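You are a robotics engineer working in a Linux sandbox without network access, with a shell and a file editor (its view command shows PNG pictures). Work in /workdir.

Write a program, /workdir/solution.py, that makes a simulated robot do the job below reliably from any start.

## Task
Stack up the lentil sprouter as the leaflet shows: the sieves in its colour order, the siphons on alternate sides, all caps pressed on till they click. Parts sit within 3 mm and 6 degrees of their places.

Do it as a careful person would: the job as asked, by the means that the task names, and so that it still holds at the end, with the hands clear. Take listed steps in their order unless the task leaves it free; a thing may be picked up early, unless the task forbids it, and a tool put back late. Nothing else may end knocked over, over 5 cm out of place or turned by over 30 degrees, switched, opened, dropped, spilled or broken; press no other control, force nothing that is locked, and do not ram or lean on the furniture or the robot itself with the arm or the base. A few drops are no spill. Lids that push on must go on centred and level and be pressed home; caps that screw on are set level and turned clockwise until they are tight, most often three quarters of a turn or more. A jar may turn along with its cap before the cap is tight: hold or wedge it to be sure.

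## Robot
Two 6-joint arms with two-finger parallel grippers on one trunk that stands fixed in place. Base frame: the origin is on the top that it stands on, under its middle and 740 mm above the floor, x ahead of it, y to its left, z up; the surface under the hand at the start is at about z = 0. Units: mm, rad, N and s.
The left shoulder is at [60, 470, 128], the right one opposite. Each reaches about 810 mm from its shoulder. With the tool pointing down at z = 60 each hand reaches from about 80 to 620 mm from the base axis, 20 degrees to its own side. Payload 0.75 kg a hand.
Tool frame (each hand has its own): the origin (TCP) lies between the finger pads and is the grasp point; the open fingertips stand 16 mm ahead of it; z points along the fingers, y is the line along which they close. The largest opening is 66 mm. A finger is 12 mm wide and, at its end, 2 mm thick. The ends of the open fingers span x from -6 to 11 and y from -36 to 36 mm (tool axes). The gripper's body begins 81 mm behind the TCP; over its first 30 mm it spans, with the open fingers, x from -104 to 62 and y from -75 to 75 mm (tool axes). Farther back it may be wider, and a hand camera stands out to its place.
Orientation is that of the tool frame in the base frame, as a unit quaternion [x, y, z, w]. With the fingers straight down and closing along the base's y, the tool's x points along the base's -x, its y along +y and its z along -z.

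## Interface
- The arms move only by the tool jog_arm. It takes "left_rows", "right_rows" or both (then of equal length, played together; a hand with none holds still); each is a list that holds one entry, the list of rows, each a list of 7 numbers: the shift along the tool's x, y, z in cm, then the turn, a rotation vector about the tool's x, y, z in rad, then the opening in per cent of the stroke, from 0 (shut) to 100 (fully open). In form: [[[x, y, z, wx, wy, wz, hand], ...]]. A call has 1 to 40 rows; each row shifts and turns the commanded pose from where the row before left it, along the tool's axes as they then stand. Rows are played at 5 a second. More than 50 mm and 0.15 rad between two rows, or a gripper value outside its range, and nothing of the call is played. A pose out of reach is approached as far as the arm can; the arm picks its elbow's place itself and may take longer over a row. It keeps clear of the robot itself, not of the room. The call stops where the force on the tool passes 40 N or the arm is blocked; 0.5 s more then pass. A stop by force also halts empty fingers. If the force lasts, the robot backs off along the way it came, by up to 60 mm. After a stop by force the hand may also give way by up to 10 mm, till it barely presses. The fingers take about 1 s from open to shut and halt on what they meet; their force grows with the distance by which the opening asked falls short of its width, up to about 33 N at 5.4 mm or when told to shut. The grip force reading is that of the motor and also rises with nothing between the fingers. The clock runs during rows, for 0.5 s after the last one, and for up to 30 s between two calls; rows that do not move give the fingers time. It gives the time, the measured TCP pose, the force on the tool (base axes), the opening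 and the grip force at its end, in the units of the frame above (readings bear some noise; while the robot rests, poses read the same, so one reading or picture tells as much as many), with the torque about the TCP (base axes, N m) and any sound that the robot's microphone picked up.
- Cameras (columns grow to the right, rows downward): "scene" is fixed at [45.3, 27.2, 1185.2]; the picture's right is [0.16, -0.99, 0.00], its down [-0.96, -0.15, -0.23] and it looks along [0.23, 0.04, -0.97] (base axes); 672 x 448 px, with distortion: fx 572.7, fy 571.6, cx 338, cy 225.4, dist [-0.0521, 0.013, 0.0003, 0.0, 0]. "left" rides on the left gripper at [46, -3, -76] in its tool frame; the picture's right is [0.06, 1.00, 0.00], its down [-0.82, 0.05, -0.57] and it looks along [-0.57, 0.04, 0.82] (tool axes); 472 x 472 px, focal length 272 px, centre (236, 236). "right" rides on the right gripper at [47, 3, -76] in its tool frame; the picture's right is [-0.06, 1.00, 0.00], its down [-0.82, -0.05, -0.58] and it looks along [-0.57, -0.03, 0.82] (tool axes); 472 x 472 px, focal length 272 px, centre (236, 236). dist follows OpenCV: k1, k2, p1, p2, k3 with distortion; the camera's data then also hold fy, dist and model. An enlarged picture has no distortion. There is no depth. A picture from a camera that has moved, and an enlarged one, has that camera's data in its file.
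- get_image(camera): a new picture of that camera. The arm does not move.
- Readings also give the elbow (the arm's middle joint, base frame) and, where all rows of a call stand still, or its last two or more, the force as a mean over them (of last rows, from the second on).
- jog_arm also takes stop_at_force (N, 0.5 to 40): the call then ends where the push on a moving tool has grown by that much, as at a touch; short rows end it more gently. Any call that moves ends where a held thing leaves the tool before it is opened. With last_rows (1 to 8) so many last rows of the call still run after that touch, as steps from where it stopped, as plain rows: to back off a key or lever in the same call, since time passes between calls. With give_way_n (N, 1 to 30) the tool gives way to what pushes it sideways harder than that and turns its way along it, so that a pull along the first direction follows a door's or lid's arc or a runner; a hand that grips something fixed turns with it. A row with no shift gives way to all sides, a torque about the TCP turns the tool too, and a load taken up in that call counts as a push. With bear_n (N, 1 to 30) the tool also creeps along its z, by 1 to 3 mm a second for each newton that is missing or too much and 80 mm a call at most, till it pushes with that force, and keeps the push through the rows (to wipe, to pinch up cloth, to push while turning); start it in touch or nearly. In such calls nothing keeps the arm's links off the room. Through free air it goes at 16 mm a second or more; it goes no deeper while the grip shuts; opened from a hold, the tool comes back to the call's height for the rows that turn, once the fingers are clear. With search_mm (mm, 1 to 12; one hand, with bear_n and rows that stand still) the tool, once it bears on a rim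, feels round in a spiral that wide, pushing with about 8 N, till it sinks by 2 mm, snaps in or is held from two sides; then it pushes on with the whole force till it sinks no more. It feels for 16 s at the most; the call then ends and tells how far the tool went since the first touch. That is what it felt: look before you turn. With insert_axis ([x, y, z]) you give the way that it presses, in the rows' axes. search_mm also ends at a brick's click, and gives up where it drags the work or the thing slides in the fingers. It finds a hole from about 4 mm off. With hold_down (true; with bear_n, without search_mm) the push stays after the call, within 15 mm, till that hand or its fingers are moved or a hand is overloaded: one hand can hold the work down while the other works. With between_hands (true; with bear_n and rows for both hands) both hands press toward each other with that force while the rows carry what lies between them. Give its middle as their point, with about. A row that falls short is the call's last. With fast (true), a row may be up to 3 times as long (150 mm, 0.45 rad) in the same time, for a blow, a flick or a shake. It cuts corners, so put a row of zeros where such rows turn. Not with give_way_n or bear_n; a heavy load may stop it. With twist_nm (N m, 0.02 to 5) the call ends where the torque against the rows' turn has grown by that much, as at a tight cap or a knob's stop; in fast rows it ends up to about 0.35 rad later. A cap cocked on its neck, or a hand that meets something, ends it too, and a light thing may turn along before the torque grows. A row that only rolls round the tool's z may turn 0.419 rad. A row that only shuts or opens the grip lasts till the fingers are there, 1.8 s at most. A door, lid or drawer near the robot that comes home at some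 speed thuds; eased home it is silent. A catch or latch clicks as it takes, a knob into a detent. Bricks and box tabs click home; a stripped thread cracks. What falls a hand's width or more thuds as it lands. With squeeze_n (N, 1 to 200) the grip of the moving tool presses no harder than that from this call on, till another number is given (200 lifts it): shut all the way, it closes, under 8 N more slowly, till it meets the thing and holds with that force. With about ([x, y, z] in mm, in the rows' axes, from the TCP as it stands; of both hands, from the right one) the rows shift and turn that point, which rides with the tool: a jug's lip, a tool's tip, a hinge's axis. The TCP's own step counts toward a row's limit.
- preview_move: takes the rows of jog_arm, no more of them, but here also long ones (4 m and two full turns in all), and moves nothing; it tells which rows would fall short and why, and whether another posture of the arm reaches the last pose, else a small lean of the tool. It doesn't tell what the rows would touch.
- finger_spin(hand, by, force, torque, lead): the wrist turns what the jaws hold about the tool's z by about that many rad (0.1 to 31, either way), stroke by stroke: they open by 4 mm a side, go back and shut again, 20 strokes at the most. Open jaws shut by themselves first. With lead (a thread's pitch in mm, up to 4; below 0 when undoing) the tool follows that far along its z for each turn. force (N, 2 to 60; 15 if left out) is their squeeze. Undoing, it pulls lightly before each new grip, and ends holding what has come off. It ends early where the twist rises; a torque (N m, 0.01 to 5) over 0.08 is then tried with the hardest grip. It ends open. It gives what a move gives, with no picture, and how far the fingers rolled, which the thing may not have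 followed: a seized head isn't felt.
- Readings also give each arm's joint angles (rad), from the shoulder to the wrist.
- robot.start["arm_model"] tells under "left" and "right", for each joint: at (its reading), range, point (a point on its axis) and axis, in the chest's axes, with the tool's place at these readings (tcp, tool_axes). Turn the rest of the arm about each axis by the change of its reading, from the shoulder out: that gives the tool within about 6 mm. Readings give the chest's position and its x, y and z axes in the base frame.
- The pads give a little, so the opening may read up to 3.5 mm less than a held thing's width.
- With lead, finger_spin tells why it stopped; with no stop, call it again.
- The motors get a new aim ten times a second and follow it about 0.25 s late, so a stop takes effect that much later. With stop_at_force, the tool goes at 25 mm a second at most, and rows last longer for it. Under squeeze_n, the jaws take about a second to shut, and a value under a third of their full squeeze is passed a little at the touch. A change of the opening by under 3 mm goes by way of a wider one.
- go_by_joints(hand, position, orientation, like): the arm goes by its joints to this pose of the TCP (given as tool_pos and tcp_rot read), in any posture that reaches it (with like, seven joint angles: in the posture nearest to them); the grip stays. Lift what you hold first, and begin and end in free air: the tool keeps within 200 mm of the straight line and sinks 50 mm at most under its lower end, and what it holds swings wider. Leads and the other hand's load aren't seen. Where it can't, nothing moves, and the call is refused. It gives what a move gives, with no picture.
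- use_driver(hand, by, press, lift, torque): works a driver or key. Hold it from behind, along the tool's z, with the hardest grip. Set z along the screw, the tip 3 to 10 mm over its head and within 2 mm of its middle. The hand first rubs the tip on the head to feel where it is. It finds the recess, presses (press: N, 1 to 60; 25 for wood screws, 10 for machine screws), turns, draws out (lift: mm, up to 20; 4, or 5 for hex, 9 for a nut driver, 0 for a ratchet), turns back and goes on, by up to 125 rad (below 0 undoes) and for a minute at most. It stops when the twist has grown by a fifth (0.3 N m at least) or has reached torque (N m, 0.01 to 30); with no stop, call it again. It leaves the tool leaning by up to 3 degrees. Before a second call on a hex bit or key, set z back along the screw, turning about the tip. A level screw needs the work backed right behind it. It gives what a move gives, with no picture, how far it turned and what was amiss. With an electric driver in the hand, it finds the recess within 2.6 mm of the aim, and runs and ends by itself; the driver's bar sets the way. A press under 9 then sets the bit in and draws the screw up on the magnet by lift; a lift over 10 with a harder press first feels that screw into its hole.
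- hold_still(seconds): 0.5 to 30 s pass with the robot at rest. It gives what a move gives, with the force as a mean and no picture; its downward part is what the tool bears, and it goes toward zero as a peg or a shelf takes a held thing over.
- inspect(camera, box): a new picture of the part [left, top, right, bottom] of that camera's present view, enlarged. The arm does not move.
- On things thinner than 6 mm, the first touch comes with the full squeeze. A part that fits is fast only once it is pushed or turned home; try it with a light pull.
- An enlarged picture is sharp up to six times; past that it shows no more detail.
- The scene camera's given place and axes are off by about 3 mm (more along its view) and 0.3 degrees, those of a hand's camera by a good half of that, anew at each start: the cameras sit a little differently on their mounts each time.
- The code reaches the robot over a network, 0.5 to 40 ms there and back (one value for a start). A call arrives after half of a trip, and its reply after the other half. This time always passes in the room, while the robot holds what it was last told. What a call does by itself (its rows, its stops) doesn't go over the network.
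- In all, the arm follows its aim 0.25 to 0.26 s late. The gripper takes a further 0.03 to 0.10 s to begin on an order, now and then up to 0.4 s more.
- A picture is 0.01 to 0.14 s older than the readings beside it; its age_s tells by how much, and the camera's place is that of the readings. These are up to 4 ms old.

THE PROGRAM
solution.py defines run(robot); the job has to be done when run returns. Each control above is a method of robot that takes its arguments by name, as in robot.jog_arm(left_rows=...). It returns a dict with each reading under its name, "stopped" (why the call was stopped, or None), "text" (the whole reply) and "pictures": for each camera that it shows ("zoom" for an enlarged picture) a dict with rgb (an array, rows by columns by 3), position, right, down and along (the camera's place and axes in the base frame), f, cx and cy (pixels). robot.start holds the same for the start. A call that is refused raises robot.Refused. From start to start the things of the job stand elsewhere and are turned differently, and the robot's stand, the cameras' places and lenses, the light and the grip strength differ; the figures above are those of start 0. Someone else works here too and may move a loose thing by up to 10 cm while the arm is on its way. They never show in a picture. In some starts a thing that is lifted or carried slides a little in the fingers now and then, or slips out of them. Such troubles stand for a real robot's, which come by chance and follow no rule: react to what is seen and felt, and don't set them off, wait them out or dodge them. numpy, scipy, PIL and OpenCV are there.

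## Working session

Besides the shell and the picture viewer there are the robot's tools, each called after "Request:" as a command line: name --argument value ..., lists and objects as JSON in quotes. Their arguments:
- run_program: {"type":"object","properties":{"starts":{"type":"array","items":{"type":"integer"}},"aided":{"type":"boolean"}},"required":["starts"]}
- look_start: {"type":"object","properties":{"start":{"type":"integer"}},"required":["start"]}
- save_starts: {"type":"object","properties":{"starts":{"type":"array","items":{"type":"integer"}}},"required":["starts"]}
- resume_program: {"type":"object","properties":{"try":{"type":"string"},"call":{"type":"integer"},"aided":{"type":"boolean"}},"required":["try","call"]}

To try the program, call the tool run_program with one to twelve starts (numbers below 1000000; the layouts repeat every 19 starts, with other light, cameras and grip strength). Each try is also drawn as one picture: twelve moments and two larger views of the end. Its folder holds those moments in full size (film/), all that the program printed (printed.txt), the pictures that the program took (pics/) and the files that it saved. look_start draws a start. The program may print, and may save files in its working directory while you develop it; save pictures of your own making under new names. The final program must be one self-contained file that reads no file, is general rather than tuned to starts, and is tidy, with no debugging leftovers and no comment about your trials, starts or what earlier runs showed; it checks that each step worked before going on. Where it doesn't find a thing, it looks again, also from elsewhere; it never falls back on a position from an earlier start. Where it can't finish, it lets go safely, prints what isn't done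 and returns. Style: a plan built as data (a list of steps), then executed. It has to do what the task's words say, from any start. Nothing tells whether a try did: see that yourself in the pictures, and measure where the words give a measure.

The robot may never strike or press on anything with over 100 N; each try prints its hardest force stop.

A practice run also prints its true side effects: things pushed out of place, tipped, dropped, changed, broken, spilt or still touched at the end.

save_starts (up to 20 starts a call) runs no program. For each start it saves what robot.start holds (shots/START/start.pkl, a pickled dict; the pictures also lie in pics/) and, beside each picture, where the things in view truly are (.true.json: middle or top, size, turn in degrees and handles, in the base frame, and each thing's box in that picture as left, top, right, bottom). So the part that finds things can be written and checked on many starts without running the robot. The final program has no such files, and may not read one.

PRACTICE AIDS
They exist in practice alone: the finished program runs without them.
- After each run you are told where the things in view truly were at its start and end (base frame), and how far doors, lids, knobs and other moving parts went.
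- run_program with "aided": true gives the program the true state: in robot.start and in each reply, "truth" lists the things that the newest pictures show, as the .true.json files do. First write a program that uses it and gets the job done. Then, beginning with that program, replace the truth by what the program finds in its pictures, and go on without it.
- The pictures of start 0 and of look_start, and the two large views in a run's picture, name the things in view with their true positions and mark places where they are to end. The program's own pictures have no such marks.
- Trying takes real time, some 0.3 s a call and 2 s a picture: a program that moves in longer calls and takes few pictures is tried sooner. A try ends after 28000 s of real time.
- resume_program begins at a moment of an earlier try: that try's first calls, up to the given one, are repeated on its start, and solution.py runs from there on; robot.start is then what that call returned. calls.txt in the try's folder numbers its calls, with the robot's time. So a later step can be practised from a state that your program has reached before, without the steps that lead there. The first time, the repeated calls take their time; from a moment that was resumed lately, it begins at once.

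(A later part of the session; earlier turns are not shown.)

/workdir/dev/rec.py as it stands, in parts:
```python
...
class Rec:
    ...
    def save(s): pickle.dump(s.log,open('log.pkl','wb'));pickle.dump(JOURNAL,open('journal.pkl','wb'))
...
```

Request:
run_program --starts '[138,139,140,141,142,143,144,145,146,147]'

```text
start 138: the program ran to its end; ended at 1069 s after 502 calls; force stops 0; side effects: none; picture: runs/051_start138/film.png
truly, at the start (base frame, mm): 
truly, at the end (base frame, mm): drip pan middle [393.0, 0.0, 20.0], turned -90.0 degrees; sprouting tray middle [393.0, 0.0, 119.0], turned -90.0 degrees; green seed sieve middle [393.0, 16.0, 49.0], turned -90.0 degrees; sprouting tray middle [393.0, 0.0, 86.0], turned 90.0 degrees; orange seed sieve middle [392.0, -18.0, 82.0], turned -90.0 degrees; sprouting tray middle [393.0, 0.0, 53.0], turned -90.0 degrees; blue seed sieve middle [393.0, 16.0, 115.0], turned -90.0 degrees; sprouting tray middle [393.0, 0.0, 152.0], turned 90.0 degrees; yellow seed sieve middle [393.0, -17.0, 148.0], turned -90.0 degrees; sprouting tray middle [393.0, 1.0, 185.0], turned -90.0 degrees; purple seed sieve middle [393.0, 19.0, 181.0], turned 90.0 degrees; sprouter lid middle [393.0, 0.0, 213.0], turned -90.0 degrees; watering funnel middle [392.0, 36.0, 229.0], turned -91.0 degrees; siphon cap middle [393.0, 42.0, 149.0], turned 164.0 degrees; siphon cap middle [393.0, -42.0, 50.0], turned -14.0 degrees; siphon cap middle [393.0, 42.0, 83.0], turned -43.0 degrees
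The sprouter is stacked up.

start 139: the program ran to its end; ended at 1130 s after 526 calls; force stops 0; side effects: none; picture: runs/051_start139/film.png
truly, at the start (base frame, mm): 
truly, at the end (base frame, mm): drip pan middle [393.0, 70.0, 20.0], turned -90.0 degrees; sprouting tray middle [393.0, 70.0, 86.0], turned 90.0 degrees; sprouting tray middle [392.0, 71.0, 152.0], turned 90.0 degrees; orange seed sieve middle [393.0, 53.0, 82.0], turned -90.0 degrees; sprouting tray middle [392.0, 71.0, 185.0], turned -90.0 degrees; sprouting tray middle [393.0, 70.0, 119.0], turned -90.0 degrees; yellow seed sieve middle [392.0, 54.0, 148.0], turned -90.0 degrees; sprouting tray middle [393.0, 70.0, 53.0], turned -90.0 degrees; sprouter lid middle [393.0, 71.0, 213.0], turned -90.0 degrees; watering funnel middle [393.0, 107.0, 229.0], turned 92.0 degrees; vent cap middle [393.0, 31.0, 218.0], turned -86.0 degrees
The sprouter is stacked up.

start 140: the program ran to its end; ended at 1095 s after 529 calls; force stops 0; side effects: none; picture: runs/051_start140/film.png
truly, at the start (base frame, mm): drip pan middle [393.0, -1.0, 20.0], turned -90.0 degrees; sprouting tray middle [287.0, -182.0, 20.0], turned -97.0 degrees; green seed sieve middle [433.0, 336.0, 9.0], turned 124.0 degrees; sprouting tray middle [129.0, -249.0, 20.0], turned 46.0 degrees; orange seed sieve middle [290.0, 147.0, 9.0], turned -62.0 degrees; sprouting tray middle [427.0, -160.0, 20.0], turned -83.0 degrees; blue seed sieve middle [290.0, 502.0, 9.0], turned 132.0 degrees; sprouting tray middle [339.0, -403.0, 20.0], turned 42.0 degrees; yellow seed sieve middle [479.0, 127.0, 9.0], turned -58.0 degrees; sprouting tray middle [537.0, -220.0,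 20.0], turned -87.0 degrees; purple seed sieve middle [337.0, 403.0, 9.0], turned -54.0 degrees; sprouter lid middle [596.0, -368.0, 15.0], turned -150.0 degrees; watering funnel middle [268.0, -21.0, 21.0], turned -90.0 degrees; siphon cap middle [212.0, -120.0, 9.0], turned -62.0 degrees; siphon cap middle [349.0, 197.0, 9.0], turned 59.0 degrees; siphon cap middle [153.0, 79.0, 9.0], turned -49.0 degrees
truly, at the end (base frame, mm): drip pan middle [393.0, -1.0, 20.0], turned -90.0 degrees; sprouting tray middle [393.0, 0.0, 53.0], turned -90.0 degrees; green seed sieve middle [393.0, 17.0, 49.0], turned 90.0 degrees; sprouting tray middle [393.0, 0.0, 152.0], turned 90.0 degrees; orange seed sieve middle [392.0, -19.0, 82.0], turned -90.0 degrees; sprouting tray middle [393.0, 0.0, 86.0], turned 90.0 degrees; blue seed sieve middle [394.0, 18.0, 115.0], turned -90.0 degrees; sprouting tray middle [393.0, 0.0, 185.0], turned -90.0 degrees; yellow seed sieve middle [392.0, -16.0, 148.0], turned -90.0 degrees; sprouting tray middle [393.0, 0.0, 119.0], turned -90.0 degrees; purple seed sieve middle [393.0, 17.0, 181.0], turned 90.0 degrees; sprouter lid middle [393.0, -1.0, 213.0], turned -90.0 degrees; watering funnel middle [394.0, 35.0, 229.0], turned 17.0 degrees; vent cap middle [393.0, -41.0, 218.0], turned 47.0 degrees
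The sprouter is stacked up.

start 141: the program ran to its end; ended at 1152 s after 522 calls; force stops 0; side effects: none; picture: runs/051_start141/film.png
truly, at the start (base frame, mm): drip pan middle [393.0, 70.0, 20.0], turned -90.0 degrees; sprouting tray middle [276.0, -103.0, 20.0], turned -115.0 degrees; green seed sieve middle [425.0, 466.0, 9.0], turned -129.0 degrees; sprouting tray middle [173.0, -279.0, 20.0], turned 142.0 degrees; orange seed sieve middle [280.0, 226.0, 9.0], turned -90.0 degrees; sprouting tray middle [410.0, -107.0, 20.0], turned -101.0 degrees; blue seed sieve middle [249.0, 462.0, 9.0], turned 35.0 degrees; sprouting tray middle [387.0, -299.0, 20.0], turned -100.0 degrees; yellow seed sieve middle [479.0, 240.0, 9.0], turned -87.0 degrees; sprouting tray middle [498.0, -170.0, 20.0], turned -113.0 degrees; purple seed sieve middle [365.0, 326.0, 9.0], turned 132.0 degrees; sprouter lid middle [579.0, -343.0, 15.0], turned -92.0 degrees; watering funnel middle [238.0, 54.0, 21.0], turned -108.0 degrees; siphon cap middle [148.0, 19.0, 9.0], turned -88.0 degrees; siphon cap middle [211.0, 149.0, 9.0], turned -86.0 degrees; siphon cap middle [467.0, 373.0, 9.0], turned -10.0 degrees
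truly, at the end (base frame, mm): drip pan middle [393.0, 70.0, 20.0], turned -90.0 degrees; sprouting tray middle [393.0, 70.0, 152.0], turned 90.0 degrees; sprouting tray middle [393.0, 70.0, 185.0], turned -90.0 degrees; orange seed sieve middle [394.0, 53.0, 82.0], turned 90.0 degrees; sprouting tray middle [393.0, 70.0, 119.0], turned -90.0 degrees; blue seed sieve middle [393.0, 88.0, 115.0], turned 90.0 degrees; sprouting tray middle [393.0, 70.0, 86.0], turned 90.0 degrees; yellow seed sieve middle [393.0, 53.0, 148.0], turned -90.0 degrees; sprouting tray middle [394.0, 70.0, 53.0], turned -90.0 degrees; sprouter lid middle [393.0, 69.0, 213.0], turned -90.0 degrees; watering funnel middle [393.0, 105.0, 229.0], turned 17.0 degrees; vent cap middle [393.0, 29.0, 218.0], turned -98.0 degrees
The sprouter is stacked up.

start 142: the program ran to its end; ended at 1088 s after 522 calls; force stops 0; side effects: none; picture: runs/051_start142/film.png
truly, at the start (base frame, mm): drip pan middle [370.0, 30.0, 20.0], turned -74.0 degrees; sprouting tray middle [154.0, -146.0, 20.0], turned -74.0 degrees; green seed sieve middle [447.0, 237.0, 9.0], turned -88.0 degrees; sprouting tray middle [275.0, -356.0, 20.0], turned -61.0 degrees; orange seed sieve middle [240.0, 136.0, 9.0], turned 64.0 degrees; sprouting tray middle [366.0, -179.0, 20.0], turned -60.0 degrees; blue seed sieve middle [397.0, 444.0, 9.0], turned -82.0 degrees; sprouting tray middle [449.0, -349.0, 20.0], turned -99.0 degrees; yellow seed sieve middle [473.0, 149.0, 9.0], turned -90.0 degrees; sprouting tray middle [492.0, -145.0, 20.0], turned -75.0 degrees; purple seed sieve middle [315.0, 262.0, 9.0], turned -90.0 degrees; sprouter lid middle [604.0, -421.0, 15.0], turned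 124.0 degrees; watering funnel middle [249.0, -10.0, 21.0], turned -93.0 degrees; siphon cap middle [162.0, 10.0, 9.0], turned 29.0 degrees; siphon cap middle [134.0, 283.0, 9.0], turned -56.0 degrees; siphon cap middle [170.0, 183.0, 9.0], turned 138.0 degrees
truly, at the end (base frame, mm): drip pan middle [370.0, 30.0, 20.0], turned -74.0 degrees; sprouting tray middle [370.0, 29.0, 86.0], turned 107.0 degrees; green seed sieve middle [365.0, 46.0, 49.0], turned -73.0 degrees; sprouting tray middle [371.0, 30.0, 152.0], turned 106.0 degrees; orange seed sieve middle [374.0, 12.0, 82.0], turned 107.0 degrees; sprouting tray middle [370.0, 29.0, 119.0], turned -73.0 degrees; blue seed sieve middle [365.0, 46.0, 115.0], turned 107.0 degrees; sprouting tray middle [371.0, 30.0, 185.0], turned -74.0 degrees; yellow seed sieve middle [375.0, 14.0, 148.0], turned -73.0 degrees; sprouting tray middle [370.0, 29.0, 53.0], turned -73.0 degrees; purple seed sieve middle [365.0, 47.0, 181.0], turned 106.0 degrees; sprouter lid middle [371.0, 30.0, 213.0], turned -74.0 degrees; watering funnel middle [362.0, 64.0, 229.0], turned -41.0 degrees; vent cap middle [382.0, -9.0, 218.0], turned 44.0 degrees
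The sprouter is stacked up.

start 143: the program ran to its end; ended at 1082 s after 505 calls; force stops 0; side effects: none; picture: runs/051_start143/film.png
truly, at the start (base frame, mm): drip pan middle [393.0, 70.0, 20.0], turned -90.0 degrees; sprouting tray middle [124.0, -102.0, 20.0], turned -51.0 degrees; green seed sieve middle [137.0, 208.0, 9.0], turned -104.0 degrees; sprouting tray middle [233.0, -304.0, 20.0], turned 41.0 degrees; orange seed sieve middle [302.0, 214.0, 9.0], turned -100.0 degrees; sprouting tray middle [395.0, -150.0, 20.0], turned -86.0 degrees; blue seed sieve middle [417.0, 447.0, 9.0], turned -135.0 degrees; sprouting tray middle [411.0, -408.0, 20.0], turned -154.0 degrees; yellow seed sieve middle [468.0, 267.0, 9.0], turned -75.0 degrees; sprouting tray middle [600.0, -153.0, 20.0], turned -47.0 degrees; purple seed sieve middle [211.0, 408.0, 9.0], turned -8.0 degrees; sprouter lid middle [560.0, -268.0, 15.0], turned 142.0 degrees; watering funnel middle [243.0, -13.0, 21.0], turned -104.0 degrees; siphon cap middle [361.0, 282.0, 9.0], turned 61.0 degrees; siphon cap middle [308.0, -35.0, 9.0], turned -99.0 degrees; siphon cap middle [200.0, 33.0, 9.0], turned -146.0 degrees
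truly, at the end (base frame, mm): drip pan middle [393.0, 70.0, 20.0], turned -90.0 degrees; sprouting tray middle [393.0, 70.0, 152.0], turned 90.0 degrees; green seed sieve middle [391.0, 88.0, 49.0], turned -90.0 degrees; sprouting tray middle [393.0, 70.0, 185.0], turned -90.0 degrees; orange seed sieve middle [391.0, 52.0, 82.0], turned -90.0 degrees; sprouting tray middle [393.0, 69.0, 86.0], turned 90.0 degrees; blue seed sieve middle [392.0, 87.0, 115.0], turned 90.0 degrees; sprouting tray middle [393.0, 70.0, 53.0], turned -90.0 degrees; yellow seed sieve middle [391.0, 51.0, 148.0], turned -90.0 degrees; sprouting tray middle [393.0, 70.0, 119.0], turned -90.0 degrees; purple seed sieve middle [393.0, 88.0, 181.0], turned 90.0 degrees; sprouter lid middle [393.0, 71.0, 213.0], turned -90.0 degrees; watering funnel middle [393.0, 107.0, 229.0], turned -28.0 degrees; vent cap middle [393.0, 31.0, 218.0], turned -3.0 degrees
The sprouter is stacked up.

start 144: the program ran to its end; ended at 1182 s after 572 calls; force stops 0; side effects: none; picture: runs/051_start144/film.png
truly, at the start (base frame, mm): 
truly, at the end (base frame, mm): drip pan middle [393.0, -1.0, 20.0], turned -90.0 degrees; sprouting tray middle [393.0, -1.0, 185.0], turned -90.0 degrees; green seed sieve middle [394.0, 16.0, 49.0], turned -90.0 degrees; sprouting tray middle [393.0, -1.0, 53.0], turned -90.0 degrees; orange seed sieve middle [393.0, -19.0, 82.0], turned -90.0 degrees; sprouting tray middle [393.0, -1.0, 86.0], turned 90.0 degrees; blue seed sieve middle [394.0, 17.0, 115.0], turned -90.0 degrees; sprouting tray middle [393.0, -1.0, 152.0], turned 90.0 degrees; yellow seed sieve middle [392.0, -19.0, 148.0], turned -90.0 degrees; sprouting tray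 middle [393.0, -1.0, 119.0], turned -90.0 degrees; purple seed sieve middle [393.0, 18.0, 181.0], turned 90.0 degrees; sprouter lid middle [393.0, -1.0, 213.0], turned -90.0 degrees; watering funnel middle [392.0, 35.0, 229.0], turned -4.0 degrees; siphon cap middle [393.0, -43.0, 50.0], turned 127.0 degrees; siphon cap middle [393.0, 41.0, 83.0], turned -81.0 degrees; siphon cap middle [394.0, 41.0, 149.0], turned 133.0 degrees
The sprouter is stacked up.

start 145: the program ran to its end; ended at 1140 s after 540 calls; force stops 0; side effects: none; picture: runs/051_start145/film.png
truly, at the start (base frame, mm): 
truly, at the end (base frame, mm): drip pan middle [393.0, 70.0, 20.0], turned -90.0 degrees; sprouting tray middle [395.0, 70.0, 185.0], turned -90.0 degrees; green seed sieve middle [393.0, 87.0, 49.0], turned -90.0 degrees; sprouting tray middle [394.0, 70.0, 152.0], turned 90.0 degrees; orange seed sieve middle [395.0, 53.0, 82.0], turned 90.0 degrees; sprouting tray middle [394.0, 70.0, 119.0], turned -90.0 degrees; blue seed sieve middle [394.0, 88.0, 115.0], turned 90.0 degrees; sprouting tray middle [394.0, 71.0, 86.0], turned 90.0 degrees; yellow seed sieve middle [394.0, 52.0, 148.0], turned -90.0 degrees; sprouting tray middle [393.0, 70.0, 53.0], turned -90.0 degrees; purple seed sieve middle [394.0, 87.0, 181.0], turned 90.0 degrees; sprouter lid middle [394.0, 69.0, 213.0], turned -90.0 degrees; watering funnel middle [394.0, 105.0, 229.0], turned 64.0 degrees; siphon cap middle [394.0, 28.0, 116.0], turned -108.0 degrees; siphon cap middle [394.0, 113.0, 83.0], turned -136.0 degrees; vent cap middle [394.0, 29.0, 218.0], turned -123.0 degrees
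The sprouter is stacked up.

start 146: the program ran to its end; ended at 1101 s after 515 calls; force stops 0; side effects: none; picture: runs/051_start146/film.png
truly, at the start (base frame, mm): 
truly, at the end (base frame, mm): drip pan middle [393.0, -1.0, 20.0], turned -90.0 degrees; sprouting tray middle [394.0, -1.0, 119.0], turned -90.0 degrees; green seed sieve middle [392.0, 17.0, 49.0], turned -90.0 degrees; sprouting tray middle [394.0, -1.0, 86.0], turned 90.0 degrees; orange seed sieve middle [393.0, -19.0, 82.0], turned -90.0 degrees; sprouting tray middle [393.0, -1.0, 53.0], turned -90.0 degrees; blue seed sieve middle [394.0, 18.0, 115.0], turned 90.0 degrees; sprouting tray middle [393.0, -1.0, 152.0], turned 90.0 degrees; yellow seed sieve middle [393.0, -18.0, 148.0], turned -91.0 degrees; sprouting tray middle [393.0, 0.0, 185.0], turned -91.0 degrees; purple seed sieve middle [393.0, 18.0, 181.0], turned -90.0 degrees; sprouter lid middle [393.0, -1.0, 213.0], turned -90.0 degrees; watering funnel middle [393.0, 35.0, 229.0], turned -43.0 degrees; vent cap middle [393.0, -41.0, 218.0], turned 21.0 degrees
The sprouter is stacked up.

start 147: the program ran to its end; ended at 1062 s after 508 calls; force stops 0; side effects: none; picture: runs/051_start147/film.png
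truly, at the start (base frame, mm): 
truly, at the end (base frame, mm): sprouting tray middle [394.0, -1.0, 86.0], turned 89.0 degrees; sprouting tray middle [394.0, -1.0, 185.0], turned -91.0 degrees; sprouting tray middle [394.0, -1.0, 53.0], turned -90.0 degrees; blue seed sieve middle [393.0, 16.0, 115.0], turned -92.0 degrees; sprouting tray middle [394.0, -1.0, 152.0], turned 89.0 degrees; yellow seed sieve middle [392.0, -20.0, 148.0], turned -91.0 degrees; sprouting tray middle [394.0, -1.0, 119.0], turned -91.0 degrees; purple seed sieve middle [394.0, 18.0, 181.0], turned 89.0 degrees; sprouter lid middle [394.0, -1.0, 213.0], turned -92.0 degrees; watering funnel middle [395.0, 35.0, 229.0], turned -132.0 degrees; vent cap middle [393.0, -41.0, 218.0], turned 6.0 degrees
The sprouter is stacked up.
```

```bash
cd /workdir && cat > dev/endm.py <<'E'
from PIL import Image
import glob,sys
ds=sorted(glob.glob(f'runs/{sys.argv[1]}_start*'))
W=Image.new('RGB',(6*300,2*330))
for i,d in enumerate(ds):
    im=Image.open(sorted(glob.glob(d+'/film/*.png'))[-1]).convert('RGB');w,h=im.size
    W.paste(im.crop((int(w*.33),int(h*.15),int(w*.72),int(h*.8))).resize((300,330),Image.LANCZOS),((i%6)*300,(i//6)*330))
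W.save(f'view/ends{sys.argv[1]}.jpg',quality=88)
E
python3 dev/endm.py 051
cat > dev/levels.py <<'E'
# for each run: the pictures in which the stack is looked at just before the next tray/lid goes on (sieve + cap in place)
import sys,glob,cv2,numpy as np
rows=[]
H={'green':(35,85),'orange':(7,17),'blue':(100,118),'yellow':(20,32),'purple':(125,160)}
for run in sys.argv[1:]:
    fs=sorted([f for f in glob.glob(f'runs/{run}/pics/*.png') if f.endswith(('left.png','right.png'))],key=lambda f:int(f.split('/')[-1].split('_')[0]))
    print(run,len(fs))
    ims=[cv2.resize(cv2.imread(f),(94,94),interpolation=cv2.INTER_AREA) for f in fs]
    for i,im in enumerate(ims): cv2.putText(im,str(i),(1,10),0,.35,(0,255,255),1)
    ims+=[ims[0]*0]*(-len(ims)%20)
    cv2.imwrite(f'view/all_{run}.jpg',np.vstack([np.hstack(ims[i:i+20]) for i in range(0,len(ims),20)]))
E
python3 dev/levels.py 051_start139
```

```text
051_start139 167
```

View /workdir/view/ends051.jpg

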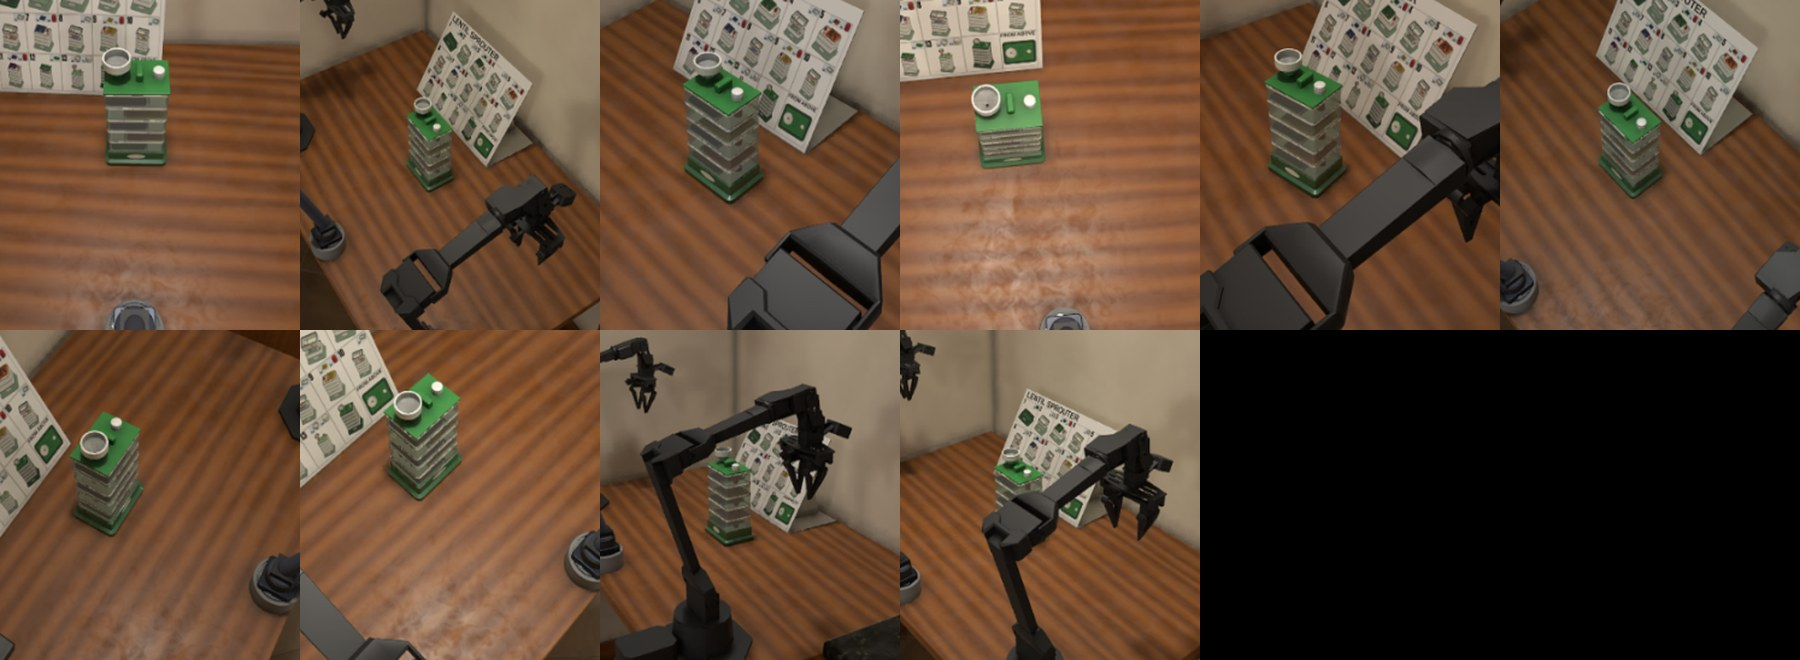

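View /workdir/view/all_051_start139.jpg

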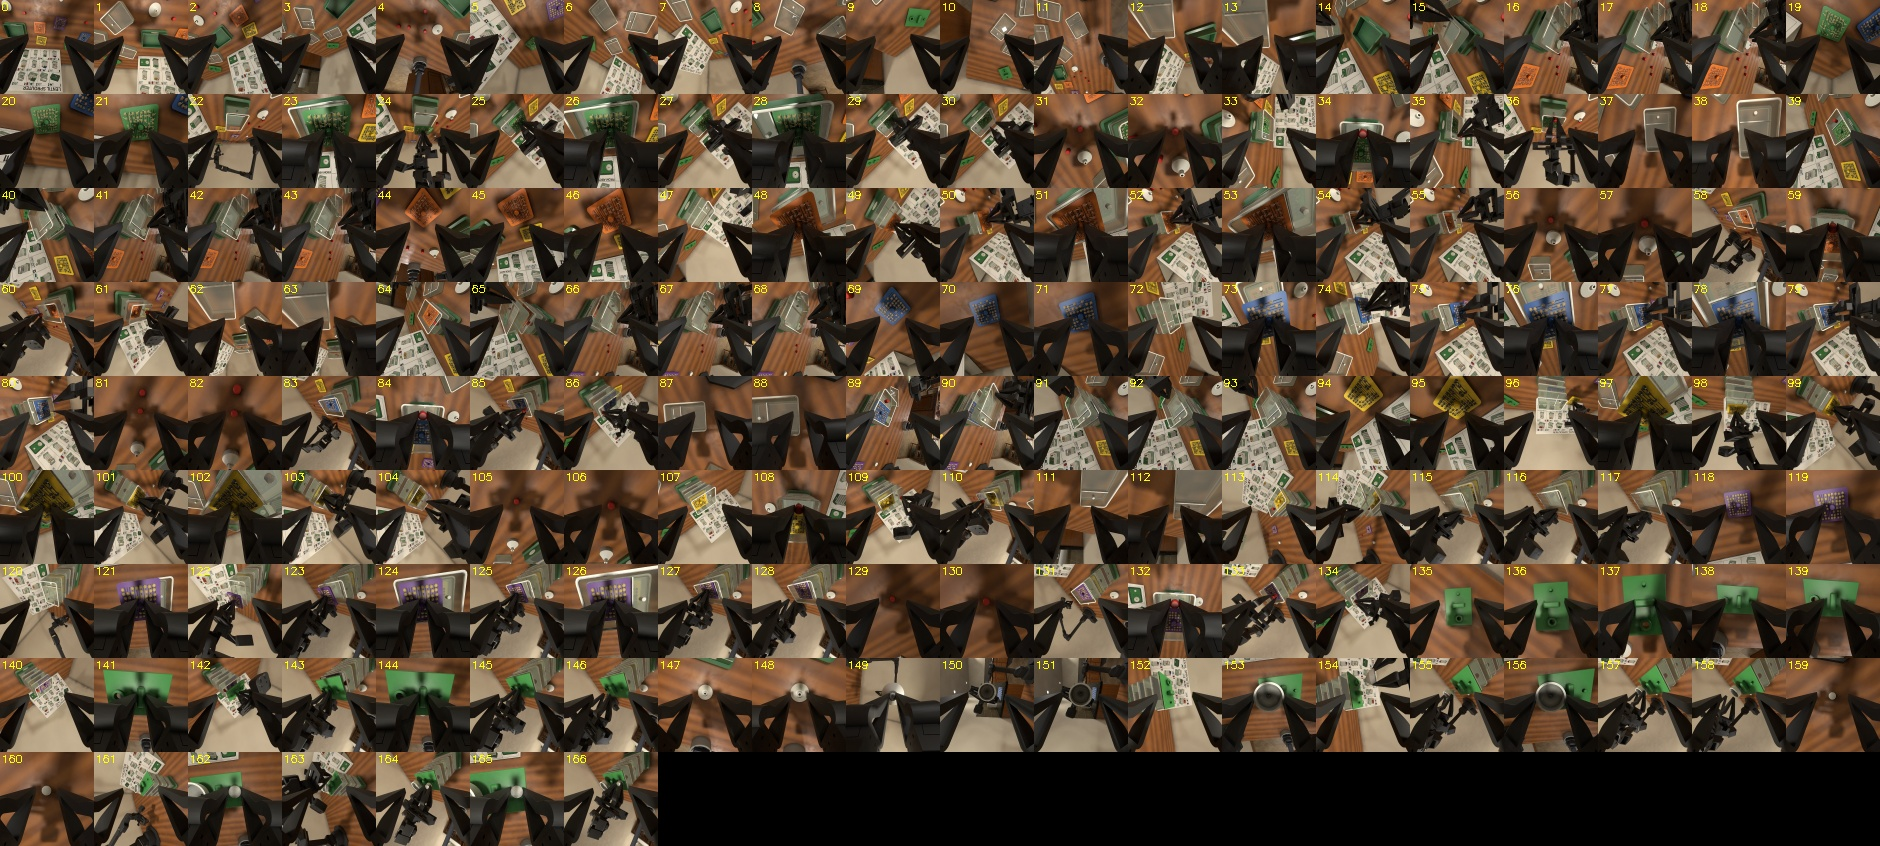

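```bash
cd /workdir && cat > dev/lv2.py <<'E'
import sys,glob,cv2,numpy as np
def files(run): return sorted([f for f in glob.glob(f'runs/{run}/pics/*.png') if f.endswith(('left.png','right.png'))],key=lambda f:int(f.split('/')[-1].split('_')[0]))
size,cols=int(sys.argv[1]),int(sys.argv[2]);ims=[]
for a in sys.argv[3:]:
    run,ks=a.split(':');fs=files(run.replace('_','_start'))
    for k in (range(*map(int,ks.split('-'))) if '-' in ks else map(int,ks.split(','))):
        im=cv2.resize(cv2.imread(fs[k])[10:290,96:376],(size,size),interpolation=cv2.INTER_AREA if size<280 else cv2.INTER_CUBIC)
        cv2.putText(im,f'{run[4:]}:{k}',(1,11),0,.4,(0,255,255),1);ims.append(im)
ims+=[ims[0]*0]*(-len(ims)%cols)
cv2.imwrite('view/a.jpg',np.vstack([np.hstack(ims[i:i+cols]) for i in range(0,len(ims),cols)]))
E
python3 dev/lv2.py 130 12 050_133:33-45 051_141:33-45 051_147:33-45 051_147:57-69 051_141:131-143
```

```text
(no output)
```

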